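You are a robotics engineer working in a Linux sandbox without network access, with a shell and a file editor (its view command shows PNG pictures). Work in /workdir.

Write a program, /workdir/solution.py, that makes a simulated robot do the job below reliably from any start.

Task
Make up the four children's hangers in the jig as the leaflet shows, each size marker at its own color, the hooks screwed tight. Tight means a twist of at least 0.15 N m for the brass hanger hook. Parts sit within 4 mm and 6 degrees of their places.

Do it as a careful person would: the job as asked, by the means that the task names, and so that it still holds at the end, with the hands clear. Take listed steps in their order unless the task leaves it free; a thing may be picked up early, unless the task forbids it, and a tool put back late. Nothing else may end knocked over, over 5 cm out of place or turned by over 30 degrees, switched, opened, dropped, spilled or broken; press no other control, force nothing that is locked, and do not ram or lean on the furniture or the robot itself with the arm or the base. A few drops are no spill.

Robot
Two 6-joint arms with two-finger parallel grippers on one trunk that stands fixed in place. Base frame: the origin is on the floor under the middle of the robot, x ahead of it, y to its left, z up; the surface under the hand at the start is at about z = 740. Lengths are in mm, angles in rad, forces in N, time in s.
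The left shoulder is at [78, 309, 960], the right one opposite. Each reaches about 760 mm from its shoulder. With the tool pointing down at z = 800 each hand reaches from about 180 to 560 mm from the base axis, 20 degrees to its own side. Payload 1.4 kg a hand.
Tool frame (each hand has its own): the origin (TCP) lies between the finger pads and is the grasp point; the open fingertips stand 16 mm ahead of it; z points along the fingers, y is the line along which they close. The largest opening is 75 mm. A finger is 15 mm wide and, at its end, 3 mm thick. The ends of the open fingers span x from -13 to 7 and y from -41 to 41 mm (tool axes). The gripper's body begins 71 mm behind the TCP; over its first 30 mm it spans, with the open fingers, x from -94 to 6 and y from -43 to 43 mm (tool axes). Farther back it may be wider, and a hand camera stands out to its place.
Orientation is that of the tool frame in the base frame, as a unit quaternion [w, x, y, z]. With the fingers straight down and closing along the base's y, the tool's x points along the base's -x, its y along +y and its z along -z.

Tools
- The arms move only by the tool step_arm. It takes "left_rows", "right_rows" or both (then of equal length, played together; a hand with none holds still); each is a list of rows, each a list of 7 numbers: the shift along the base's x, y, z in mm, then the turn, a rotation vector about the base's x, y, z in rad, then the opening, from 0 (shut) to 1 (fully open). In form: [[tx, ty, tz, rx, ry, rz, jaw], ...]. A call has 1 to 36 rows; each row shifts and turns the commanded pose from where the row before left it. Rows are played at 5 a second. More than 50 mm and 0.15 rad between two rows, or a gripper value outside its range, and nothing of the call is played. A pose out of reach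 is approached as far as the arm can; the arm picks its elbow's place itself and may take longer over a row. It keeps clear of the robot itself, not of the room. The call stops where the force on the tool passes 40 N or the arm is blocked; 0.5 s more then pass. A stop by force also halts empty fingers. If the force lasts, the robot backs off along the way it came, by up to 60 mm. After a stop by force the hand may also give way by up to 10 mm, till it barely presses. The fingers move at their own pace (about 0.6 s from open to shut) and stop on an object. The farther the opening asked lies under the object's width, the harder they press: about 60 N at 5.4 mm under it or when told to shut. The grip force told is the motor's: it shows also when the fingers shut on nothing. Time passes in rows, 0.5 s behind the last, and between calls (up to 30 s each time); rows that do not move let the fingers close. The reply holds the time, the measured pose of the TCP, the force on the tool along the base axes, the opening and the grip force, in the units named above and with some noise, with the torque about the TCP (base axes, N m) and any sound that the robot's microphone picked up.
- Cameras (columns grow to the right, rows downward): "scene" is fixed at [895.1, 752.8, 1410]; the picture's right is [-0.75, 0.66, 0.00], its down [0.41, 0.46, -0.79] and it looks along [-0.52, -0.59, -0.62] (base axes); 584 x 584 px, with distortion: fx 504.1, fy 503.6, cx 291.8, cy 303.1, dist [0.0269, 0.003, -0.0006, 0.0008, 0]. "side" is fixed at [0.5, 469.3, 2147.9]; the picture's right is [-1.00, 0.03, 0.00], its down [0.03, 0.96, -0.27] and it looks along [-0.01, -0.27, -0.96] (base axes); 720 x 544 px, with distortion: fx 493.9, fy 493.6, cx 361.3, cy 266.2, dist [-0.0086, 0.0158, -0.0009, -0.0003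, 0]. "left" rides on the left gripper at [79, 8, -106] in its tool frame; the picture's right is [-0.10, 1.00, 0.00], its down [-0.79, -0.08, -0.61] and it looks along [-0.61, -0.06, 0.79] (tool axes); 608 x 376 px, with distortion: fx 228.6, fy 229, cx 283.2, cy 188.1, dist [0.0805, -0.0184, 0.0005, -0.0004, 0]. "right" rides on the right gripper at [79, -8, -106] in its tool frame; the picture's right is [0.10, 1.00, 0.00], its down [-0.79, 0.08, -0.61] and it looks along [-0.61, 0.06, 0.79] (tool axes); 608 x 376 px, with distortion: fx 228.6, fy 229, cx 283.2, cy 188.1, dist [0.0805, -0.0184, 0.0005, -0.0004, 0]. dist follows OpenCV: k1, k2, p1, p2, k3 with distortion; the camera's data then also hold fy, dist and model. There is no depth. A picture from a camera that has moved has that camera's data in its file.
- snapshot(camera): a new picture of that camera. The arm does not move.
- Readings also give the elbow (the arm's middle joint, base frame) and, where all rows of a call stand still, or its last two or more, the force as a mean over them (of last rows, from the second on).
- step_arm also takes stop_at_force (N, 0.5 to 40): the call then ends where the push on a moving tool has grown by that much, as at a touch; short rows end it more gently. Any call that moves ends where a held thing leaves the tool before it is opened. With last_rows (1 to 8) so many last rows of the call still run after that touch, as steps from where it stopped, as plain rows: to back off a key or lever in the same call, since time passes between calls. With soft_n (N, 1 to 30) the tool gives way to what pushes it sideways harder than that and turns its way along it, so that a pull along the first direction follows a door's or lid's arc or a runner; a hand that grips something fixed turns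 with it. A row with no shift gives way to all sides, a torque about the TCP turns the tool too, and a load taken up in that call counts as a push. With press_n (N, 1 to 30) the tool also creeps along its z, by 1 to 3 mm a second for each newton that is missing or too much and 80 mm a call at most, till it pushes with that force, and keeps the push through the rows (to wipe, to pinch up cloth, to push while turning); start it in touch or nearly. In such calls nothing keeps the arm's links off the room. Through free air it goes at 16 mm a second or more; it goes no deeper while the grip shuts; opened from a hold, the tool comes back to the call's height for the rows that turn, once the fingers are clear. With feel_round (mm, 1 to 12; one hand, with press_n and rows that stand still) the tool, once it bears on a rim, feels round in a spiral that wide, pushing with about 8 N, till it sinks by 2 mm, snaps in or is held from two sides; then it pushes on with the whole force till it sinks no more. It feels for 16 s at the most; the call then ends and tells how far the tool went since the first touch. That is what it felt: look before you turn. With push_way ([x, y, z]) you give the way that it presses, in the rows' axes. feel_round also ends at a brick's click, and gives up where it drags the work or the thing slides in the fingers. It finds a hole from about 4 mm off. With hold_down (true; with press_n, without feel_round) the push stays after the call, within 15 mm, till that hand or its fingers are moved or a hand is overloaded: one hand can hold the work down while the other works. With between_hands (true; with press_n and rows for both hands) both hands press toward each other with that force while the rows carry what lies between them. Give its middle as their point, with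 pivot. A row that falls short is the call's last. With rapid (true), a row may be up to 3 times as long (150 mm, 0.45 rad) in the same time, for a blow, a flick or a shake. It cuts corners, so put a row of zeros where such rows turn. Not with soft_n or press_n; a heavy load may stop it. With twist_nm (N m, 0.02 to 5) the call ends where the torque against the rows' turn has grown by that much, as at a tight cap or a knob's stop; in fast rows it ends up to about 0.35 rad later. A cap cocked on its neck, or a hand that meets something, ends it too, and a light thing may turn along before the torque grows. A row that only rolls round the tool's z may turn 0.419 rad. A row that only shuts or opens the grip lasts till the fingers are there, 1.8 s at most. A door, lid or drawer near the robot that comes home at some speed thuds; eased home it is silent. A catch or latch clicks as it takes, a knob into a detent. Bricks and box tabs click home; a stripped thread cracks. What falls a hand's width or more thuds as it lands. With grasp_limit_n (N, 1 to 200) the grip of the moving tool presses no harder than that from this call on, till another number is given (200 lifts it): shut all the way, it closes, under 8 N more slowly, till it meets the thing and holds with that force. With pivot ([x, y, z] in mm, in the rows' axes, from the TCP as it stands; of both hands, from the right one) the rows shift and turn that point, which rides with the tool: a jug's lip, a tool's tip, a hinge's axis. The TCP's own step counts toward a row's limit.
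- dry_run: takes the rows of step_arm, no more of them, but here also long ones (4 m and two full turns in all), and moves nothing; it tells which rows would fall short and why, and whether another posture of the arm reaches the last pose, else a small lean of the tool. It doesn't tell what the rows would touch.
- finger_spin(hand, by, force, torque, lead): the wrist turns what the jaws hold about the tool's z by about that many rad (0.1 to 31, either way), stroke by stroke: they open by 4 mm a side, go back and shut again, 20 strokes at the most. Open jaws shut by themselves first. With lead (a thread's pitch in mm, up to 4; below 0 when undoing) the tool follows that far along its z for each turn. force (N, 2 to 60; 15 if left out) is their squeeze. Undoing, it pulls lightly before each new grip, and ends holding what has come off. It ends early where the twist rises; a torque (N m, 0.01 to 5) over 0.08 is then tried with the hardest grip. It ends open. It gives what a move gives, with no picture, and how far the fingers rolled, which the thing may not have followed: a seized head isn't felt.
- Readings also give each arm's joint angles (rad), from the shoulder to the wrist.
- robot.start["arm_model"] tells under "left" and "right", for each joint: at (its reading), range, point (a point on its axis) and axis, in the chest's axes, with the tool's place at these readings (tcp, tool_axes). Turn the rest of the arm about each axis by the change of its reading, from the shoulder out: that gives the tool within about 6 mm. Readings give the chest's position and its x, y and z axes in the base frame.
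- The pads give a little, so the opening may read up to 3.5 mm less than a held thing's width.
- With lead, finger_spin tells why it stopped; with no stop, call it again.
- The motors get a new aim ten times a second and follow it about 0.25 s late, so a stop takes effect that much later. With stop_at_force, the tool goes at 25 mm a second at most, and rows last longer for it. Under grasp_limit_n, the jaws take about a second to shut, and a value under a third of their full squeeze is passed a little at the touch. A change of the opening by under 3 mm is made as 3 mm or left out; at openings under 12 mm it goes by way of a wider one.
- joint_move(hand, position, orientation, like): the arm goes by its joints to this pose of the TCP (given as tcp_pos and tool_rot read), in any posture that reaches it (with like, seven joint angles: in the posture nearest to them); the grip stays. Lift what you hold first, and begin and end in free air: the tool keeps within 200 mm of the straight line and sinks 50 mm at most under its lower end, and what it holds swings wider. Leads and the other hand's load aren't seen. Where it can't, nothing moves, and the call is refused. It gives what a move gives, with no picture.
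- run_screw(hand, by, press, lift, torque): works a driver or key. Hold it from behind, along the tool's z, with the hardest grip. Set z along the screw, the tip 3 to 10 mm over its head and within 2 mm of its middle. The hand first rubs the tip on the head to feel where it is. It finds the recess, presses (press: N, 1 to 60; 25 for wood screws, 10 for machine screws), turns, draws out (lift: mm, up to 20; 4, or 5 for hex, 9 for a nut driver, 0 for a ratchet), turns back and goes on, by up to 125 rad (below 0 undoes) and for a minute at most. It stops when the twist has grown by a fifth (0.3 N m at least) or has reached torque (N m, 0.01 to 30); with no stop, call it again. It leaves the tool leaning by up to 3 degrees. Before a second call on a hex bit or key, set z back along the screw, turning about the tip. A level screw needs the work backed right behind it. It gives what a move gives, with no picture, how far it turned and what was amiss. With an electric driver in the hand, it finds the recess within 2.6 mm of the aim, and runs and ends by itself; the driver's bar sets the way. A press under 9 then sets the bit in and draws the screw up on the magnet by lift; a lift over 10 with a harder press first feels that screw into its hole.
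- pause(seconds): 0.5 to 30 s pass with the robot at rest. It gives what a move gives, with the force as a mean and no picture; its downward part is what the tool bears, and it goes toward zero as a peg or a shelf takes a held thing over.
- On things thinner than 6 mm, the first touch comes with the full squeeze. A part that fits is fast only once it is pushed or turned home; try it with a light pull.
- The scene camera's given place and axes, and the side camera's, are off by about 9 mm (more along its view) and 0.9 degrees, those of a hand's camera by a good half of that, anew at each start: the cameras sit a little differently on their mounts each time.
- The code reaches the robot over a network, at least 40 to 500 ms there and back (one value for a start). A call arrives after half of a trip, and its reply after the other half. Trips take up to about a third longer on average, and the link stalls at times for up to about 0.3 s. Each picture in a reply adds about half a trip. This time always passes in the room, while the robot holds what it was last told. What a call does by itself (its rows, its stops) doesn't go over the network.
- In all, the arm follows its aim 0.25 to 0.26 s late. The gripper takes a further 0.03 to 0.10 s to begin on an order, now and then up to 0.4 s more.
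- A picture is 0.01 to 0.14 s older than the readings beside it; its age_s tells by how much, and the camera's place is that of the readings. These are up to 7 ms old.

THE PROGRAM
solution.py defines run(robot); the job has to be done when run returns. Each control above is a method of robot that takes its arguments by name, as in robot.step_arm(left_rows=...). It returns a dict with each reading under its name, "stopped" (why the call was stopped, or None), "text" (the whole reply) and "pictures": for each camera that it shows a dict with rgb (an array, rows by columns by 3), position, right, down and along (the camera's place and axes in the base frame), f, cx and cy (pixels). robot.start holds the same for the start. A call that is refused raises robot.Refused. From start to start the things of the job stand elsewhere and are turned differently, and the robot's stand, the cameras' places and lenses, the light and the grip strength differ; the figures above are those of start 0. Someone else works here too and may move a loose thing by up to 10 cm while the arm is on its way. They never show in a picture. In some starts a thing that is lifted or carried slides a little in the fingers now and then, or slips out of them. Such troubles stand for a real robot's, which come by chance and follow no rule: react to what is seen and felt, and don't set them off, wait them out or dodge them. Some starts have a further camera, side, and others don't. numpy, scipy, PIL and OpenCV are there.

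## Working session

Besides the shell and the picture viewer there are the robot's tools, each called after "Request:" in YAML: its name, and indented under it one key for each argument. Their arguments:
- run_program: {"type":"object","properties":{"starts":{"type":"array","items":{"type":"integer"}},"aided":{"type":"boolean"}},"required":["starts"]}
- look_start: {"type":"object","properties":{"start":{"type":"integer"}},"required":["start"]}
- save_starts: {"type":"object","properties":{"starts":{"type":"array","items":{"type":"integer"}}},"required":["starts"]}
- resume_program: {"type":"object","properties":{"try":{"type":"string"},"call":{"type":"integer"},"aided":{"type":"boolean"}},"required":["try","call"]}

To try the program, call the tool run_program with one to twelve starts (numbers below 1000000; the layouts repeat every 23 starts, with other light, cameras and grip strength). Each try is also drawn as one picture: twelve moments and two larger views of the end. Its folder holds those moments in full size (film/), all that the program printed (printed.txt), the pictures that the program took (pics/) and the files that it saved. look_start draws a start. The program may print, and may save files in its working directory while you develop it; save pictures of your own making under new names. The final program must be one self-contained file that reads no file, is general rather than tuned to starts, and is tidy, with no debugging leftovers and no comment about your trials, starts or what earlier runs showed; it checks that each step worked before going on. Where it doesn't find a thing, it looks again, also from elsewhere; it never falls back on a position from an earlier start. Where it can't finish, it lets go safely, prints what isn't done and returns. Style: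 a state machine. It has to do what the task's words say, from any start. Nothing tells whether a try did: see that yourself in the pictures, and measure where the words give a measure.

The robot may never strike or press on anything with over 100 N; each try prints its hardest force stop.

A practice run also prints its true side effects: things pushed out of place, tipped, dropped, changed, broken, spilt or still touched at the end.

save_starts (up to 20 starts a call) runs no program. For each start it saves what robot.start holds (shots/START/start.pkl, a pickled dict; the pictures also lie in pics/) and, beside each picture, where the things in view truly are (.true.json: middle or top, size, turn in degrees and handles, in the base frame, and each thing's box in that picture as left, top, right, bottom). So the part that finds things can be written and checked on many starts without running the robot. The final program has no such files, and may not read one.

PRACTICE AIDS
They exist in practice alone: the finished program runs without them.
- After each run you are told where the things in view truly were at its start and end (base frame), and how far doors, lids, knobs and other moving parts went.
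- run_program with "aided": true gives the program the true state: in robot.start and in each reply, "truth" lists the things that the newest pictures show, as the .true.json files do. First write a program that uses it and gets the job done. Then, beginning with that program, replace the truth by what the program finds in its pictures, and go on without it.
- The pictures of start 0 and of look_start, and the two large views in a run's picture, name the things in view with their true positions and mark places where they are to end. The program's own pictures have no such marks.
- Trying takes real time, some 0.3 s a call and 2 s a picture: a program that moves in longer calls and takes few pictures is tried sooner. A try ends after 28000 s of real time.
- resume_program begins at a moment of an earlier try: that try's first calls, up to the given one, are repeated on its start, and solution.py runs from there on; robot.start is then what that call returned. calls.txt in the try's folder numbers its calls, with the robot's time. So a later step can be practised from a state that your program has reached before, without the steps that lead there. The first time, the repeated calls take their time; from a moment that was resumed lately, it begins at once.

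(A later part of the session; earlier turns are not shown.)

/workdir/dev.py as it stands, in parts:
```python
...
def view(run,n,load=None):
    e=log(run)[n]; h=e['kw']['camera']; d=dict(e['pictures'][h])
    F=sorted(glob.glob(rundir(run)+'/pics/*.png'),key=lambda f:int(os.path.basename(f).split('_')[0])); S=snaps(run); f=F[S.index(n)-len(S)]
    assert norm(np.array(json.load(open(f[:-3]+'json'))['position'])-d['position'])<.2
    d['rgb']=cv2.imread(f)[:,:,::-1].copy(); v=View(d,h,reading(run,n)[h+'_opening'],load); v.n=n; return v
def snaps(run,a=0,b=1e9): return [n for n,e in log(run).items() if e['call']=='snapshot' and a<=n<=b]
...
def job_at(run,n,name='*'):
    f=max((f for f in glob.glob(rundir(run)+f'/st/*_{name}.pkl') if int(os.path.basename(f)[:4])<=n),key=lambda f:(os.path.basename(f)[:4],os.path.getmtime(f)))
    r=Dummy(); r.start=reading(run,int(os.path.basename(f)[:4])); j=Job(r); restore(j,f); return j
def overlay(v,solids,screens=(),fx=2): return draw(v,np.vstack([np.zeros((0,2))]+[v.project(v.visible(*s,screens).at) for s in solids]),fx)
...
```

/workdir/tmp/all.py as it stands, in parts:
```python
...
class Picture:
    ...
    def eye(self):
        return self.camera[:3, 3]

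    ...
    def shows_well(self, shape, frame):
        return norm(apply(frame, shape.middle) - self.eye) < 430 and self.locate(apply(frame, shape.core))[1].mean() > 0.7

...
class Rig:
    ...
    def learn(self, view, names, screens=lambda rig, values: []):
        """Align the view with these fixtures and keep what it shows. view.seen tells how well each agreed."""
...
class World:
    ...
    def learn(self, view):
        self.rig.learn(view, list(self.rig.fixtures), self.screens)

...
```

Request:
run_program:
  starts: [1,12,14,15,17,19,20,21,22,23,25,30]
  aided: true

```text
start 1: the program ran to its end; ended at 2849 s after 1554 calls; force stops 0; side effects: none; picture: runs/023_start1/film.png
truly, at the start (base frame, mm): hanger jig middle [485.0, 210.0, 771.0], turned -12.0 degrees; hanger body middle [470.0, 513.0, 795.0], turned 8.0 degrees; cedar ring middle [518.0, -59.0, 752.0], turned 42.0 degrees; pink size marker middle [491.0, -189.0, 756.0], turned -36.0 degrees; hanger body middle [476.0, 474.0, 795.0], turned 8.0 degrees; cedar ring middle [390.0, -18.0, 752.0], turned 176.0 degrees; yellow size marker middle [510.0, 0.0, 752.0], turned -166.0 degrees; hanger body middle [482.0, 434.0, 795.0], turned 8.0 degrees; cedar ring middle [547.0, -282.0, 752.0], turned -24.0 degrees; green size marker middle [505.0, -230.0, 756.0], turned 99.0 degrees; hanger body middle [488.0, 394.0, 795.0], turned 8.0 degrees; cedar ring middle [384.0, -185.0, 750.0], turned -158.0 degrees; blue size marker middle [506.0, -141.0, 756.0], turned 16.0 degrees; brass hanger hook middle [759.0, -62.0, 745.0], turned 70.0 degrees; brass hanger hook middle [630.0, -58.0, 749.0], turned -69.0 degrees; brass hanger hook middle [544.0, -205.0, 753.0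], turned 91.0 degrees
truly, at the end (base frame, mm): hanger jig middle [403.0, 185.0, 771.0], turned -88.0 degrees; hanger body middle [400.0, 284.0, 803.0], turned 2.0 degrees; cedar ring middle [402.0, 152.0, 822.0], turned 54.0 degrees; pink size marker middle [400.0, 284.0, 835.0], turned -107.0 degrees; hanger body middle [402.0, 218.0, 803.0], turned 1.0 degrees; cedar ring middle [406.0, 85.0, 822.0], turned 174.0 degrees; yellow size marker middle [401.0, 218.0, 835.0], turned -149.0 degrees; hanger body middle [403.0, 152.0, 803.0], turned 1.0 degrees; cedar ring middle [401.0, 284.0, 822.0], turned 82.0 degrees; green size marker middle [404.0, 151.0, 835.0], turned 41.0 degrees; hanger body middle [405.0, 86.0, 803.0], turned 1.0 degrees; cedar ring middle [402.0, 218.0, 822.0], turned -150.0 degrees; blue size marker middle [405.0, 86.0, 835.0], turned 32.0 degrees; brass hanger hook middle [759.0, -62.0, 745.0], turned 70.0 degrees; brass hanger hook middle [402.0, 218.0, 883.0], turned 3.0 degrees; brass hanger hook middle [405.0, 86.0, 883.0], turned -179.0 degrees
Setback: the hook is not where it was.
Setback: the hook is not where it was.
Setback: the hook is not where it was.
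Setback: the hook slipped out of the fingers.
Not done: the hook at the pink patch.

start 12: the program ran to its end; ended at 3235 s after 1573 calls; force stops 0; side effects: none; picture: runs/023_start12/film.png
truly, at the start (base frame, mm): hanger jig middle [404.0, 251.0, 771.0], turned 168.0 degrees; hanger body middle [429.0, 604.0, 795.0], turned 2.0 degrees; cedar ring middle [364.0, 93.0, 751.0], turned -29.0 degrees; pink size marker middle [502.0, -111.0, 756.0], turned -71.0 degrees; hanger body middle [430.0, 564.0, 795.0], turned 2.0 degrees; cedar ring middle [407.0, -32.0, 752.0], turned 87.0 degrees; yellow size marker middle [435.0, 83.0, 756.0], turned -60.0 degrees; hanger body middle [432.0, 524.0, 795.0], turned 2.0 degrees; cedar ring middle [355.0, -80.0, 752.0], turned -172.0 degrees; green size marker middle [460.0, -127.0, 756.0], turned -117.0 degrees; hanger body middle [434.0, 484.0, 795.0], turned 2.0 degrees; cedar ring middle [348.0, -158.0, 752.0], turned 102.0 degrees; blue size marker middle [469.0, -12.0, 756.0], turned 34.0 degrees; brass hanger hook middle [606.0, 90.0, 745.0], turned 23.0 degrees; brass hanger hook middle [585.0, 30.0, 749.0], turned -69.0 degrees; brass hanger hook middle [518.0, -78.0, 788.0], turned 0.0 degrees
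truly, at the end (base frame, mm): hanger jig middle [396.0, 287.0, 771.0], turned 116.0 degrees; hanger body middle [353.0, 376.0, 803.0], turned 25.0 degrees; cedar ring middle [439.0, 199.0, 822.0], turned 6.0 degrees; pink size marker middle [440.0, 198.0, 835.0], turned -35.0 degrees; hanger body middle [382.0, 317.0, 803.0], turned 26.0 degrees; cedar ring middle [382.0, 317.0, 822.0], turned -173.0 degrees; yellow size marker middle [411.0, 258.0, 835.0], turned -36.0 degrees; hanger body middle [410.0, 257.0, 803.0], turned 26.0 degrees; cedar ring middle [411.0, 256.0, 822.0], turned -177.0 degrees; green size marker middle [381.0, 317.0, 835.0], turned -48.0 degrees; hanger body middle [439.0, 198.0, 803.0], turned 26.0 degrees; cedar ring middle [352.0, 376.0, 822.0], turned 171.0 degrees; blue size marker middle [352.0, 376.0, 835.0], turned -164.0 degrees; brass hanger hook middle [439.0, 198.0, 883.0], turned -157.0 degrees; brass hanger hook middle [381.0, 317.0, 883.0], turned -155.0 degrees; brass hanger hook middle [353.0, 376.0, 883.0], turned 23.0 degrees
Setback: the fingers missed the hook.
All four hangers are made up.

start 14: the program ran to its end; ended at 2435 s after 1403 calls; force stops 0; side effects: none; picture: runs/023_start14/film.png
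truly, at the start (base frame, mm): hanger jig middle [458.0, 270.0, 771.0], turned -90.0 degrees; hanger body middle [414.0, 620.0, 795.0], turned 14.0 degrees; cedar ring middle [375.0, 81.0, 752.0], turned 103.0 degrees; pink size marker middle [448.0, -78.0, 756.0], turned -90.0 degrees; hanger body middle [423.0, 581.0, 795.0], turned 14.0 degrees; cedar ring middle [397.0, -74.0, 752.0], turned -47.0 degrees; yellow size marker middle [448.0, 54.0, 756.0], turned -90.0 degrees; hanger body middle [433.0, 542.0, 795.0], turned 14.0 degrees; cedar ring middle [329.0, -83.0, 749.0], turned 68.0 degrees; green size marker middle [498.0, -194.0, 748.0], turned 122.0 degrees; hanger body middle [443.0, 504.0, 795.0], turned 14.0 degrees; cedar ring middle [376.0, -15.0, 752.0], turned -107.0 degrees; blue size marker middle [427.0, 8.0, 756.0], turned 75.0 degrees; brass hanger hook middle [572.0, 117.0, 745.0], turned 82.0 degrees; brass hanger hook middle [537.0, -33.0, 753.0], turned -140.0 degrees; brass hanger hook middle [518.0, -78.0, 788.0], turned 0.0 degrees
truly, at the end (base frame, mm): hanger jig middle [458.0, 270.0, 771.0], turned -90.0 degrees; hanger body middle [458.0, 369.0, 803.0], turned 0.0 degrees; cedar ring middle [458.0, 171.0, 822.0], turned 120.0 degrees; pink size marker middle [458.0, 368.0, 835.0], turned -142.0 degrees; hanger body middle [458.0, 303.0, 803.0], turned -1.0 degrees; cedar ring middle [457.0, 237.0, 822.0], turned 58.0 degrees; yellow size marker middle [458.0, 304.0, 835.0], turned -66.0 degrees; hanger body middle [458.0, 237.0, 803.0], turned 0.0 degrees; cedar ring middle [458.0, 303.0, 822.0], turned 164.0 degrees; green size marker middle [458.0, 237.0, 835.0], turned 102.0 degrees; hanger body middle [458.0, 171.0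, 803.0], turned 0.0 degrees; cedar ring middle [458.0, 369.0, 822.0], turned -42.0 degrees; blue size marker middle [457.0, 171.0, 835.0], turned 94.0 degrees; brass hanger hook middle [458.0, 171.0, 883.0], turned -179.0 degrees; brass hanger hook middle [458.0, 237.0, 883.0], turned 180.0 degrees; brass hanger hook middle [458.0, 369.0, 883.0], turned -176.0 degrees
Setback: the body slipped out of the fingers.
Setback: the ring is not where it was.
Setback: the left hand was stopped on its way.
All four hangers are made up.

start 15: the program ran to its end; ended at 2631 s after 1292 calls; force stops 0; side effects: none; picture: runs/023_start15/film.png
truly, at the start (base frame, mm): hanger jig middle [502.0, 230.0, 771.0], turned -31.0 degrees; hanger body middle [428.0, 545.0, 795.0], turned -1.0 degrees; cedar ring middle [346.0, 28.0, 752.0], turned -179.0 degrees; pink size marker middle [413.0, -107.0, 756.0], turned -7.0 degrees; hanger body middle [427.0, 505.0, 795.0], turned -1.0 degrees; cedar ring middle [390.0, -185.0, 752.0], turned 153.0 degrees; yellow size marker middle [428.0, -8.0, 756.0], turned -102.0 degrees; hanger body middle [427.0, 465.0, 795.0], turned -1.0 degrees; cedar ring middle [499.0, -142.0, 752.0], turned 9.0 degrees; green size marker middle [496.0, -226.0, 756.0], turned 174.0 degrees; hanger body middle [426.0, 425.0, 795.0], turned -1.0 degrees; cedar ring middle [330.0, -131.0, 749.0], turned -5.0 degrees; blue size marker middle [448.0, -62.0, 756.0], turned -90.0 degrees; brass hanger hook middle [633.0, -10.0, 745.0], turned 177.0 degrees; brass hanger hook middle [572.0, -62.0, 749.0], turned -141.0 degrees; brass hanger hook middle [561.0, -127.0, 749.0], turned -157.0 degrees
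truly, at the end (base frame, mm): hanger jig middle [419.0, 234.0, 771.0], turned -68.0 degrees; hanger body middle [383.0, 326.0, 803.0], turned 21.0 degrees; cedar ring middle [456.0, 142.0, 822.0], turned -155.0 degrees; pink size marker middle [383.0, 326.0, 835.0], turned -64.0 degrees; hanger body middle [407.0, 265.0, 803.0], turned 22.0 degrees; cedar ring middle [406.0, 265.0, 822.0], turned -153.0 degrees; yellow size marker middle [408.0, 264.0, 835.0], turned -94.0 degrees; hanger body middle [432.0, 204.0, 803.0], turned 22.0 degrees; cedar ring middle [383.0, 326.0, 822.0], turned 31.0 degrees; green size marker middle [432.0, 204.0, 835.0], turned -30.0 degrees; hanger body middle [456.0, 143.0, 803.0], turned 22.0 degrees; cedar ring middle [431.0, 204.0, 822.0], turned 29.0 degrees; blue size marker middle [457.0, 143.0, 835.0], turned -170.0 degrees; brass hanger hook middle [431.0, 204.0, 883.0], turned -158.0 degrees; brass hanger hook middle [456.0, 142.0, 883.0], turned -159.0 degrees; brass hanger hook middle [407.0, 265.0, 883.0], turned -157.0 degrees
All four hangers are made up.

start 17: the program ran to its end; ended at 2330 s after 1274 calls; force stops 0; side effects: none; picture: runs/023_start17/film.png
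truly, at the start (base frame, mm): hanger jig middle [431.0, 217.0, 771.0], turned -144.0 degrees; hanger body middle [443.0, 563.0, 795.0], turned -8.0 degrees; cedar ring middle [336.0, -4.0, 752.0], turned 92.0 degrees; pink size marker middle [377.0, -144.0, 756.0], turned -152.0 degrees; hanger body middle [437.0, 523.0, 795.0], turned -8.0 degrees; cedar ring middle [514.0, -236.0, 749.0], turned 79.0 degrees; yellow size marker middle [432.0, 41.0, 756.0], turned 41.0 degrees; hanger body middle [432.0, 483.0, 795.0], turned -8.0 degrees; cedar ring middle [455.0, -238.0, 750.0], turned 9.0 degrees; green size marker middle [402.0, -191.0, 756.0], turned -91.0 degrees; hanger body middle [426.0, 444.0, 795.0], turned -8.0 degrees; cedar ring middle [371.0, -93.0, 752.0], turned -106.0 degrees; blue size marker middle [323.0, -107.0, 756.0], turned 12.0 degrees; brass hanger hook middle [500.0, 10.0, 751.0], turned 172.0 degrees; brass hanger hook middle [500.0, -83.0, 750.0], turned -41.0 degrees; brass hanger hook middle [473.0, -126.0, 788.0], turned -1.0 degrees
truly, at the end (base frame, mm): hanger jig middle [363.0, 239.0, 771.0], turned -145.0 degrees; hanger body middle [444.0, 296.0, 803.0], turned -55.0 degrees; cedar ring middle [443.0, 296.0, 822.0], turned 152.0 degrees; pink size marker middle [444.0, 296.0, 835.0], turned -83.0 degrees; hanger body middle [390.0, 258.0, 803.0], turned -55.0 degrees; cedar ring middle [282.0, 184.0, 822.0], turned -158.0 degrees; yellow size marker middle [390.0, 257.0, 835.0], turned 59.0 degrees; hanger body middle [335.0, 221.0, 803.0], turned -55.0 degrees; cedar ring middle [335.0, 220.0, 822.0], turned 170.0 degrees; green size marker middle [335.0, 220.0, 835.0], turned -39.0 degrees; hanger body middle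 [281.0, 183.0, 803.0], turned -56.0 degrees; cedar ring middle [389.0, 259.0, 822.0], turned -137.0 degrees; blue size marker middle [282.0, 182.0, 835.0], turned 116.0 degrees; brass hanger hook middle [444.0, 296.0, 883.0], turned 126.0 degrees; brass hanger hook middle [335.0, 221.0, 883.0], turned 125.0 degrees; brass hanger hook middle [390.0, 258.0, 883.0], turned -56.0 degrees
Setback: the jig is not where it was.
All four hangers are made up.

start 19: the program ran to its end; ended at 2716 s after 1551 calls; force stops 0; side effects: none; picture: runs/023_start19/film.png
truly, at the start (base frame, mm): hanger jig middle [449.0, 236.0, 771.0], turned 139.0 degrees; hanger body middle [464.0, 575.0, 795.0], turned -13.0 degrees; cedar ring middle [398.0, 45.0, 751.0], turned 81.0 degrees; pink size marker middle [461.0, -97.0, 756.0], turned 169.0 degrees; hanger body middle [455.0, 536.0, 795.0], turned -13.0 degrees; cedar ring middle [338.0, -85.0, 751.0], turned -122.0 degrees; yellow size marker middle [448.0, 4.0, 756.0], turned -90.0 degrees; hanger body middle [446.0, 497.0, 795.0], turned -13.0 degrees; cedar ring middle [383.0, -154.0, 752.0], turned 160.0 degrees; green size marker middle [472.0, -239.0, 752.0], turned 34.0 degrees; hanger body middle [437.0, 458.0, 795.0], turned -13.0 degrees; cedar ring middle [365.0, -229.0, 752.0], turned 156.0 degrees; blue size marker middle [455.0, -48.0, 756.0], turned 155.0 degrees; brass hanger hook middle [592.0, -9.0, 745.0], turned -153.0 degrees; brass hanger hook middle [556.0, -63.0, 749.0], turned -56.0 degrees; brass hanger hook middle [518.0, -128.0, 788.0], turned 0.0 degrees
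truly, at the end (base frame, mm): hanger jig middle [402.0, 239.0, 771.0], turned 123.0 degrees; hanger body middle [348.0, 322.0, 803.0], turned 33.0 degrees; cedar ring middle [458.0, 157.0, 822.0], turned 103.0 degrees; pink size marker middle [458.0, 157.0, 835.0], turned -172.0 degrees; hanger body middle [384.0, 267.0, 803.0], turned 33.0 degrees; cedar ring middle [420.0, 213.0, 822.0], turned -95.0 degrees; yellow size marker middle [421.0, 212.0, 835.0], turned -11.0 degrees; hanger body middle [421.0, 212.0, 803.0], turned 33.0 degrees; cedar ring middle [385.0, 266.0, 822.0], turned -158.0 degrees; green size marker middle [384.0, 267.0, 835.0], turned 15.0 degrees; hanger body middle [457.0, 157.0, 803.0], turned 33.0 degrees; cedar ring middle [347.0, 322.0, 822.0], turned -140.0 degrees; blue size marker middle [347.0, 322.0, 835.0], turned 81.0 degrees; brass hanger hook middle [384.0, 267.0, 883.0], turned -148.0 degrees; brass hanger hook middle [457.0, 157.0, 883.0], turned -147.0 degrees; brass hanger hook middle [421.0, 212.0, 883.0], turned 34.0 degrees
Setback: the ring is not where it was.
All four hangers are made up.

start 20: the program ran to its end; ended at 3283 s after 1639 calls; force stops 0; side effects: none; picture: runs/023_start20/film.png
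truly, at the start (base frame, mm): hanger jig middle [437.0, 157.0, 771.0], turned 177.0 degrees; hanger body middle [427.0, 509.0, 795.0], turned 24.0 degrees; cedar ring middle [559.0, -168.0, 750.0], turned -75.0 degrees; pink size marker middle [414.0, -118.0, 756.0], turned 68.0 degrees; hanger body middle [443.0, 473.0, 795.0], turned 24.0 degrees; cedar ring middle [436.0, -245.0, 749.0], turned 25.0 degrees; yellow size marker middle [421.0, 3.0, 756.0], turned -167.0 degrees; hanger body middle [460.0, 436.0, 795.0], turned 24.0 degrees; cedar ring middle [337.0, -123.0, 750.0], turned 148.0 degrees; green size marker middle [417.0, -179.0, 756.0], turned -11.0 degrees; hanger body middle [476.0, 400.0, 795.0], turned 24.0 degrees; cedar ring middle [330.0, -238.0, 749.0], turned -23.0 degrees; blue size marker middle [481.0, -74.0, 756.0], turned 97.0 degrees; brass hanger hook middle [551.0, 32.0, 750.0], turned 51.0 degrees; brass hanger hook middle [586.0, -42.0, 745.0], turned 19.0 degrees; brass hanger hook middle [502.0, -119.0, 753.0], turned 82.0 degrees
truly, at the end (base frame, mm): hanger jig middle [395.0, 176.0, 771.0], turned -146.0 degrees; hanger body middle [478.0, 230.0, 803.0], turned -56.0 degrees; cedar ring middle [313.0, 121.0, 822.0], turned -78.0 degrees; pink size marker middle [477.0, 230.0, 835.0], turned 101.0 degrees; hanger body middle [423.0, 194.0, 803.0], turned -56.0 degrees; cedar ring middle [368.0, 157.0, 822.0], turned 125.0 degrees; yellow size marker middle [423.0, 194.0, 835.0], turned 14.0 degrees; hanger body middle [368.0, 157.0, 803.0], turned -56.0 degrees; cedar ring middle [478.0, 231.0, 822.0], turned -166.0 degrees; green size marker middle [367.0, 157.0, 835.0], turned -158.0 degrees; hanger body middle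 [313.0, 121.0, 803.0], turned -56.0 degrees; cedar ring middle [424.0, 194.0, 822.0], turned -100.0 degrees; blue size marker middle [313.0, 121.0, 835.0], turned 93.0 degrees; brass hanger hook middle [423.0, 194.0, 883.0], turned 123.0 degrees; brass hanger hook middle [368.0, 158.0, 883.0], turned 124.0 degrees; brass hanger hook middle [478.0, 231.0, 883.0], turned 126.0 degrees
Setback: the fingers missed the hanger.
Setback: the fingers missed the hanger.
All four hangers are made up.

start 21: the program ran to its end; ended at 2658 s after 1359 calls; force stops 0; side effects: none; picture: runs/023_start21/film.png
truly, at the start (base frame, mm): hanger jig middle [340.0, 250.0, 771.0], turned 179.0 degrees; hanger body middle [390.0, 569.0, 795.0], turned 13.0 degrees; cedar ring middle [280.0, 87.0, 749.0], turned 117.0 degrees; pink size marker middle [429.0, -122.0, 756.0], turned -152.0 degrees; hanger body middle [399.0, 530.0, 795.0], turned 13.0 degrees; cedar ring middle [278.0, 21.0, 749.0], turned 50.0 degrees; yellow size marker middle [413.0, 45.0, 756.0], turned 70.0 degrees; hanger body middle [408.0, 491.0, 795.0], turned 13.0 degrees; cedar ring middle [361.0, -1.0, 752.0], turned -31.0 degrees; green size marker middle [376.0, -143.0, 756.0], turned 19.0 degrees; hanger body middle [417.0, 452.0, 795.0], turned 13.0 degrees; cedar ring middle [297.0, -156.0, 752.0], turned 168.0 degrees; blue size marker middle [450.0, -43.0, 756.0], turned 107.0 degrees; brass hanger hook middle [516.0, 96.0, 745.0], turned 85.0 degrees; brass hanger hook middle [505.0, 8.0, 750.0], turned -116.0 degrees; brass hanger hook middle [493.0, -117.0, 752.0], turned 36.0 degrees
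truly, at the end (base frame, mm): hanger jig middle [377.0, 248.0, 771.0], turned -161.0 degrees; hanger body middle [471.0, 281.0, 803.0], turned -71.0 degrees; cedar ring middle [471.0, 281.0, 822.0], turned -174.0 degrees; pink size marker middle [471.0, 281.0, 835.0], turned -106.0 degrees; hanger body middle [408.0, 259.0, 803.0], turned -71.0 degrees; cedar ring middle [409.0, 260.0, 822.0], turned 8.0 degrees; yellow size marker middle [409.0, 260.0, 835.0], turned 113.0 degrees; hanger body middle [346.0, 237.0, 803.0], turned -71.0 degrees; cedar ring middle [347.0, 237.0, 822.0], turned 0.0 degrees; green size marker middle [346.0, 238.0, 835.0], turned 63.0 degrees; hanger body middle [284.0, 216.0, 803.0], turned -71.0 degrees; cedar ring middle [284.0, 216.0, 823.0], turned 115.0 degrees; blue size marker middle [283.0, 216.0, 835.0], turned 143.0 degrees; brass hanger hook middle [284.0, 217.0, 883.0], turned 107.0 degrees; brass hanger hook middle [470.0, 281.0, 883.0], turned 108.0 degrees; brass hanger hook middle [408.0, 260.0, 883.0], turned 109.0 degrees
Setback: the hook is not where it was.
Setback: the hook is not where it was.
All four hangers are made up.

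start 22: the program ran to its end; ended at 3330 s after 1534 calls; force stops 0; side effects: none; picture: runs/023_start22/film.png
truly, at the start (base frame, mm): hanger jig middle [426.0, 206.0, 771.0], turned -177.0 degrees; hanger body middle [479.0, 616.0, 795.0], turned -16.0 degrees; cedar ring middle [333.0, 84.0, 750.0], turned -126.0 degrees; pink size marker middle [448.0, -78.0, 756.0], turned -90.0 degrees; hanger body middle [468.0, 578.0, 795.0], turned -16.0 degrees; cedar ring middle [397.0, -2.0, 752.0], turned 48.0 degrees; yellow size marker middle [445.0, 101.0, 752.0], turned -55.0 degrees; hanger body middle [457.0, 539.0, 795.0], turned -16.0 degrees; cedar ring middle [391.0, -74.0, 752.0], turned 172.0 degrees; green size marker middle [476.0, -129.0, 756.0], turned 37.0 degrees; hanger body middle [446.0, 501.0, 795.0], turned -16.0 degrees; cedar ring middle [371.0, -190.0, 750.0], turned 60.0 degrees; blue size marker middle [478.0, 34.0, 756.0], turned -55.0 degrees; brass hanger hook middle [521.0, 80.0, 753.0], turned -114.0 degrees; brass hanger hook middle [572.0, 66.0, 749.0], turned 135.0 degrees; brass hanger hook middle [499.0, -43.0, 753.0], turned -9.0 degrees
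truly, at the end (base frame, mm): hanger jig middle [412.0, 300.0, 771.0], turned -117.0 degrees; hanger body middle [457.0, 388.0, 803.0], turned -27.0 degrees; cedar ring middle [457.0, 389.0, 822.0], turned -87.0 degrees; pink size marker middle [457.0, 389.0, 835.0], turned -22.0 degrees; hanger body middle [427.0, 330.0, 803.0], turned -27.0 degrees; cedar ring middle [426.0, 329.0, 822.0], turned 103.0 degrees; yellow size marker middle [427.0, 330.0, 835.0], turned -121.0 degrees; hanger body middle [397.0, 271.0, 803.0], turned -27.0 degrees; cedar ring middle [397.0, 271.0, 822.0], turned 132.0 degrees; green size marker middle [397.0, 271.0, 835.0], turned 71.0 degrees; hanger body middle [367.0, 212.0, 803.0], turned -28.0 degrees; cedar ring middle [368.0, 211.0, 823.0], turned 6.0 degrees; blue size marker middle [368.0, 211.0, 835.0], turned 51.0 degrees; brass hanger hook middle [396.0, 271.0, 883.0], turned 154.0 degrees; brass hanger hook middle [426.0, 330.0, 883.0], turned 156.0 degrees; brass hanger hook middle [456.0, 389.0, 883.0], turned 152.0 degrees
Setback: the fingers missed the hook.
Setback: no free way for the right hand.
All four hangers are made up.

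start 23: the program ran to its end; ended at 2573 s after 1385 calls; force stops 0; side effects: none; picture: runs/023_start23/film.png
truly, at the start (base frame, mm): hanger jig middle [508.0, 170.0, 771.0], turned -90.0 degrees; hanger body middle [519.0, 485.0, 795.0], turned 1.0 degrees; cedar ring middle [484.0, -132.0, 752.0], turned -72.0 degrees; pink size marker middle [499.0, -183.0, 756.0], turned -113.0 degrees; hanger body middle [520.0, 445.0, 795.0], turned 1.0 degrees; cedar ring middle [523.0, -62.0, 752.0], turned -166.0 degrees; yellow size marker middle [520.0, 7.0, 750.0], turned -175.0 degrees; hanger body middle [521.0, 405.0, 795.0], turned 1.0 degrees; cedar ring middle [442.0, -68.0, 752.0], turned 45.0 degrees; green size marker middle [548.0, -274.0, 756.0], turned 159.0 degrees; hanger body middle [521.0, 365.0, 795.0], turned 1.0 degrees; cedar ring middle [603.0, -285.0, 749.0], turned -7.0 degrees; blue size marker middle [380.0, -73.0, 748.0], turned 124.0 degrees; brass hanger hook middle [575.0, -41.0, 788.0], turned 7.0 degrees; brass hanger hook middle [583.0, -106.0, 788.0], turned 7.0 degrees; brass hanger hook middle [556.0, -176.0, 753.0], turned -174.0 degrees
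truly, at the end (base frame, mm): hanger jig middle [404.0, 185.0, 771.0], turned -89.0 degrees; hanger body middle [404.0, 284.0, 803.0], turned 0.0 degrees; cedar ring middle [403.0, 219.0, 822.0], turned -58.0 degrees; pink size marker middle [404.0, 284.0, 835.0], turned -76.0 degrees; hanger body middle [404.0, 218.0, 803.0], turned 0.0 degrees; cedar ring middle [404.0, 152.0, 822.0], turned 178.0 degrees; yellow size marker middle [403.0, 218.0, 835.0], turned 102.0 degrees; hanger body middle [404.0, 152.0, 803.0], turned 1.0 degrees; cedar ring middle [405.0, 86.0, 822.0], turned 56.0 degrees; green size marker middle [404.0, 152.0, 835.0], turned 129.0 degrees; hanger body middle [405.0, 86.0, 803.0], turned 1.0 degrees; cedar ring middle [403.0, 284.0, 823.0], turned 151.0 degrees; blue size marker middle [405.0, 87.0, 835.0], turned 89.0 degrees; brass hanger hook middle [405.0, 86.0, 883.0], turned 1.0 degrees; brass hanger hook middle [405.0, 152.0, 883.0], turned -2.0 degrees; brass hanger hook middle [403.0, 284.0, 883.0], turned 178.0 degrees
All four hangers are made up.

start 25: the program ran to its end; ended at 3485 s after 1852 calls; force stops 0; side effects: none; picture: runs/023_start25/film.png
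truly, at the start (base frame, mm): hanger jig middle [462.0, 193.0, 771.0], turned -9.0 degrees; hanger body middle [428.0, 462.0, 795.0], turned -3.0 degrees; cedar ring middle [344.0, -81.0, 752.0], turned 164.0 degrees; pink size marker middle [485.0, -191.0, 756.0], turned 101.0 degrees; hanger body middle [425.0, 422.0, 795.0], turned -3.0 degrees; cedar ring middle [499.0, -46.0, 749.0], turned 36.0 degrees; yellow size marker middle [475.0, -114.0, 756.0], turned 124.0 degrees; hanger body middle [423.0, 382.0, 795.0], turned -3.0 degrees; cedar ring middle [485.0, -270.0, 752.0], turned -78.0 degrees; green size marker middle [423.0, -267.0, 756.0], turned 64.0 degrees; hanger body middle [421.0, 342.0, 795.0], turned -3.0 degrees; cedar ring middle [329.0, -194.0, 749.0], turned -99.0 degrees; blue size marker middle [395.0, -160.0, 756.0], turned 45.0 degrees; brass hanger hook middle [557.0, -55.0, 750.0], turned 152.0 degrees; brass hanger hook middle [572.0, -140.0, 745.0], turned 168.0 degrees; brass hanger hook middle [518.0, -228.0, 788.0], turned 0.0 degrees
truly, at the end (base frame, mm): hanger jig middle [404.0, 135.0, 771.0], turned 51.0 degrees; hanger body middle [467.0, 212.0, 803.0], turned -39.0 degrees; cedar ring middle [468.0, 211.0, 822.0], turned -143.0 degrees; pink size marker middle [341.0, 58.0, 835.0], turned 42.0 degrees; hanger body middle [425.0, 161.0, 803.0], turned -39.0 degrees; cedar ring middle [425.0, 160.0, 822.0], turned 55.0 degrees; yellow size marker middle [384.0, 109.0, 835.0], turned 143.0 degrees; hanger body middle [384.0, 110.0, 803.0], turned -39.0 degrees; cedar ring middle [342.0, 58.0, 822.0], turned -9.0 degrees; green size marker middle [425.0, 160.0, 835.0], turned 115.0 degrees; hanger body middle [342.0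, 59.0, 803.0], turned -40.0 degrees; cedar ring middle [384.0, 110.0, 822.0], turned -113.0 degrees; blue size marker middle [467.0, 213.0, 835.0], turned 98.0 degrees; brass hanger hook middle [467.0, 212.0, 883.0], turned 139.0 degrees; brass hanger hook middle [425.0, 161.0, 883.0], turned 138.0 degrees; brass hanger hook middle [384.0, 110.0, 883.0], turned -42.0 degrees
Setback: the hook's thread does not take.
All four hangers are made up.

start 30: the program ran to its end; ended at 2973 s after 1346 calls; force stops 0; side effects: none; picture: runs/023_start30/film.png
truly, at the start (base frame, mm): hanger jig middle [536.0, 284.0, 771.0], turned -122.0 degrees; hanger body middle [520.0, 623.0, 795.0], turned -7.0 degrees; cedar ring middle [379.0, -33.0, 749.0], turned -174.0 degrees; pink size marker middle [517.0, -92.0, 756.0], turned 44.0 degrees; hanger body middle [516.0, 583.0, 795.0], turned -7.0 degrees; cedar ring middle [428.0, 63.0, 752.0], turned -31.0 degrees; yellow size marker middle [506.0, 77.0, 756.0], turned 7.0 degrees; hanger body middle [511.0, 543.0, 795.0], turned -7.0 degrees; cedar ring middle [461.0, -69.0, 752.0], turned 12.0 degrees; green size marker middle [498.0, -144.0, 756.0], turned -90.0 degrees; hanger body middle [506.0, 504.0, 795.0], turned -7.0 degrees; cedar ring middle [389.0, -144.0, 751.0], turned 102.0 degrees; blue size marker middle [472.0, -17.0, 756.0], turned 169.0 degrees; brass hanger hook middle [740.0, -17.0, 745.0], turned -154.0 degrees; brass hanger hook middle [581.0, -24.0, 752.0], turned 89.0 degrees; brass hanger hook middle [571.0, -95.0, 753.0], turned -175.0 degrees
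truly, at the end (base frame, mm): hanger jig middle [444.0, 269.0, 771.0], turned -106.0 degrees; hanger body middle [471.0, 364.0, 803.0], turned -16.0 degrees; cedar ring middle [454.0, 301.0, 822.0], turned -97.0 degrees; pink size marker middle [472.0, 363.0, 835.0], turned 102.0 degrees; hanger body middle [453.0, 300.0, 803.0], turned -16.0 degrees; cedar ring middle [472.0, 364.0, 822.0], turned 16.0 degrees; yellow size marker middle [453.0, 300.0, 835.0], turned -38.0 degrees; hanger body middle [435.0, 237.0, 803.0], turned -16.0 degrees; cedar ring middle [436.0, 238.0, 822.0], turned 78.0 degrees; green size marker middle [436.0, 237.0, 835.0], turned -39.0 degrees; hanger body middle [417.0, 173.0, 803.0], turned -17.0 degrees; cedar ring middle [416.0, 174.0, 823.0], turned 148.0 degrees; blue size marker middle [416.0, 174.0, 835.0], turned -72.0 degrees; brass hanger hook middle [435.0, 237.0, 883.0], turned 161.0 degrees; brass hanger hook middle [471.0, 364.0, 883.0], turned 164.0 degrees; brass hanger hook middle [416.0, 174.0, 883.0], turned 164.0 degrees
Setback: no free way for the left hand.
All four hangers are made up.
```

```bash
cd /workdir; grep -n "SETBACK\|SOUND\|sweep\|straighten" runs/023*/trace.txt | sed 's/runs.023_start//;s/.trace.txt:[0-9]*//' | cut -c1-140; echo; grep "found hook\|== hook\|seen mat" runs/023_start1/trace.txt | cut -c1-100 | tail -42
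```

```text
1: 755 SETBACK the hook is not where it was (carry pick look_again)
1: 771 SETBACK the hook is not where it was (carry pick look_again)
1: 786 SETBACK the hook is not where it was (carry pick look_again)
1:1149 SETBACK the hook slipped out of the fingers (hand_over travel follow send check_load)
12:1284 SETBACK the fingers missed the hook (hand_over grasp)
14:  89 SETBACK the body slipped out of the fingers (pick back_off follow send check_load)
14: 343 SETBACK the ring is not where it was (pick look_again)
14: 372 SETBACK the left hand was stopped on its way (thread_disc hold_over travel)
17:  75 SETBACK the jig is not where it was (draw_jig)
19: 362 SETBACK the ring is not where it was (carry pick look_again)
19: 578 straighten 3 [59.5 0. 43.5] [-0.1 -0.1 -1. ]
19: 599 straighten 3 [59.5 0. 43.5] [ 0. 0. -1.]
20: 602 straighten 3 [-60.5 0. 43.5] [ 0.1 -0.1 -1. ]
20: 610 SETBACK the fingers missed the hanger (straighten)
20: 618 straighten 3 [-60.5 0. 43.5] [ 0.1 -0.1 -1. ]
20: 628 SETBACK the fingers missed the hanger (straighten)
20: 636 straighten 3 [-60.5 0. 43.5] [ 0.1 -0.1 -1. ]
20:1608 straighten 3 [-94.1 0. 30.7] [ 0.2 -0.3 -0.9]
21:1011 SETBACK the hook is not where it was (pick look_again)
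21:1024 SETBACK the hook is not where it was (pick look_again)
22: 753 SETBACK the fingers missed the hook (pick grasp)
22: 782 SETBACK no free way for the right hand (carry set_down travel)
25:1494 SETBACK the hook's thread does not take (start_hook)
30: 921 sweep hook [716.2 -18.9 751.9] [ 0.8 0.3 -0.6] [ -47.6 -121. 0. ]
30:1149 SETBACK no free way for the left hand (hand_over travel)

  72   found hook 0.64 [ 583.1 -251.8 749.2] 96
 748 == hook 3 1
 764 == hook 3 2
 779 == hook 3 3
 794 == hook 3 4
 950 == hook 2 1
1097 == hook 1 1
1102 == hook 1 2
1106   found hook 0.84 [749.8 -93.5 742.3] 96
1129 == hook 1 3
1133   found hook 0.66 [ 435.4 -110.3 752.4] 95
1133 == hook 1 4
1165   found hook 0.70 [424. -69.6 751.8] 96
1165 == hook 1 5
1321 == hook 0 1
1326 == hook 0 2
1339 seen mat ({mat:0.95} {jig:0.65 rack:0.98 mat:0.93} {jig:0.93 mat:0.92}) [-0.1 -0. 0. 0. 0. -0. 
1367   found hook 0.72 [716.3 -56.4 762.3] 57
1367 == hook 0 3
1372 == hook 0 4
1384 seen mat ({jig:0.89 mat:0.93} {jig:0.68 rack:0.97 mat:0.94} {mat:0.96}) [-0. -0. 0. 0. 0. -0.]
1403   found hook 0.80 [754. -90. 741.5] 95
1403 == hook 0 5
1408 == hook 0 6
1420 seen mat ({jig:0.92 mat:0.93} {jig:0.66 rack:0.98 mat:0.91} {mat:0.95}) [0. 0. 0. 0. 0. 0.]
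1432   found hook 0.62 [748.5 -93. 744.1] 99
1432 == hook 0 7
1436 == hook 0 8
1448 seen mat ({mat:0.95} {jig:0.65 rack:0.98 mat:0.92} {jig:0.93 mat:0.89}) [-0. -0. 0. 0. 0. -0.]
1454   found hook 0.84 [751.4 -90.5 743.1] 96
1454 == hook 0 9
1458 == hook 0 10
1470 seen mat ({mat:0.95} {jig:0.66 rack:0.98 mat:0.95} {jig:0.94 mat:0.92}) [-0. 0. 0. 0. 0. -0.]
1476   found hook 0.78 [750.4 -90.5 743.3] 96
1476 == hook 0 11
1480 == hook 0 12
1492 seen mat ({mat:0.94} {jig:0.68 rack:0.99 mat:0.94} {jig:0.93 mat:0.92}) [-0. 0. 0. 0. 0. -0.]
1498   found hook 0.76 [748.7 -90.5 743.6] 96
1498 == hook 0 13
1502 == hook 0 14
1514 seen mat ({mat:0.94} {jig:0.67 rack:0.99 mat:0.91} {jig:0.92 mat:0.92}) [-0. -0. 0. 0. 0. -0.]
1533   found hook 0.67 [740.7 -93.6 751.8] 97
```

```bash
cd /workdir; awk '$1>=1400 && $1<=1460' runs/023_start1/trace.txt | grep -v STATE | cut -c1-130 | head -14; cat > tmp/d1.py <<'E'
from dev import *
run='023_start1'
print(snaps(run,1398,1410),snaps(run,1448,1460))
ims=[]
j=job_at(run,1403,'fetch'); p=j.part
for n in snaps(run,1398,1408)+snaps(run,1449,1458):
    v=view(run,n); j.world.learn(v); print(n,v.hand,v.seen,v.eye.round(),v.shows_well(*p.solid))
    ims.append(overlay(v,[p.solid],[],1))
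ims=(ims+[ims[0]*0]*9)[:9]
cv2.imwrite('tmp/o.png',np.vstack([np.hstack(ims[k:k+3]) for k in (0,3,6)]))
E
python3 -c "exec(open('tmp/d1.py').read())"
```

```text
1403   found hook 0.80 [754. -90. 741.5] 95
1403 == hook 0 5
1408   stock hook 0.02 [754. -90. 741.5] [-0.3 -0.5 0.4] 94
1408 == hook 0 6
1420 seen mat ({jig:0.92 mat:0.93} {jig:0.66 rack:0.98 mat:0.91} {mat:0.95}) [0. 0. 0. 0. 0. 0.]
1432   found hook 0.62 [748.5 -93. 744.1] 99
1432 == hook 0 7
1436   stock hook 0.28 [748.6 -92.9 744.1] [ 0.7 -1.1 -2.2] 98
1436 == hook 0 8
1448 seen mat ({mat:0.95} {jig:0.65 rack:0.98 mat:0.92} {jig:0.93 mat:0.89}) [-0. -0. 0. 0. 0. -0.]
1454   found hook 0.84 [751.4 -90.5 743.1] 96
1454 == hook 0 9
1458   stock hook 0.02 [751.4 -90.4 743.1] [-0.7 -0.5 0.5] 96
1458 == hook 0 10
[1399, 1401, 1403, 1406, 1408, 1410] [1448, 1450, 1452, 1454, 1456, 1458, 1460]
1399 right {'mat': 0.6995744818996886} [ 455. -300.  972.] False
1401 right {'mat': 0.9363776095760294} [ 471. -207.  961.] True
1403 right {'jig': 0.5908229108790934, 'mat': 0.9231913840540178} [ 486. -394.  962.] False
1406 right {'rack': 0.7458617837879582, 'mat': 0.23768992649539392} [ 607. -225.  859.] True
1408 right {} [551. -82. 849.] True
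1450 right {'jig': 0.6096933089582682, 'mat': 0.8698542235310254} [ 506. -208.  949.] True
1452 right {'jig': 0.49395499160314, 'rack': 0.0013153951045732047, 'mat': 0.5905819476445557} [ 439. -135.  955.] False
1454 right {'mat': 0.9152956218867971} [418. -44. 945.] True
1456 right {} [549. -82. 853.] True
1458 right {'rack': 0.7761507810491737, 'mat': 0.2789783620241389} [ 604. -222.  862.] True
```

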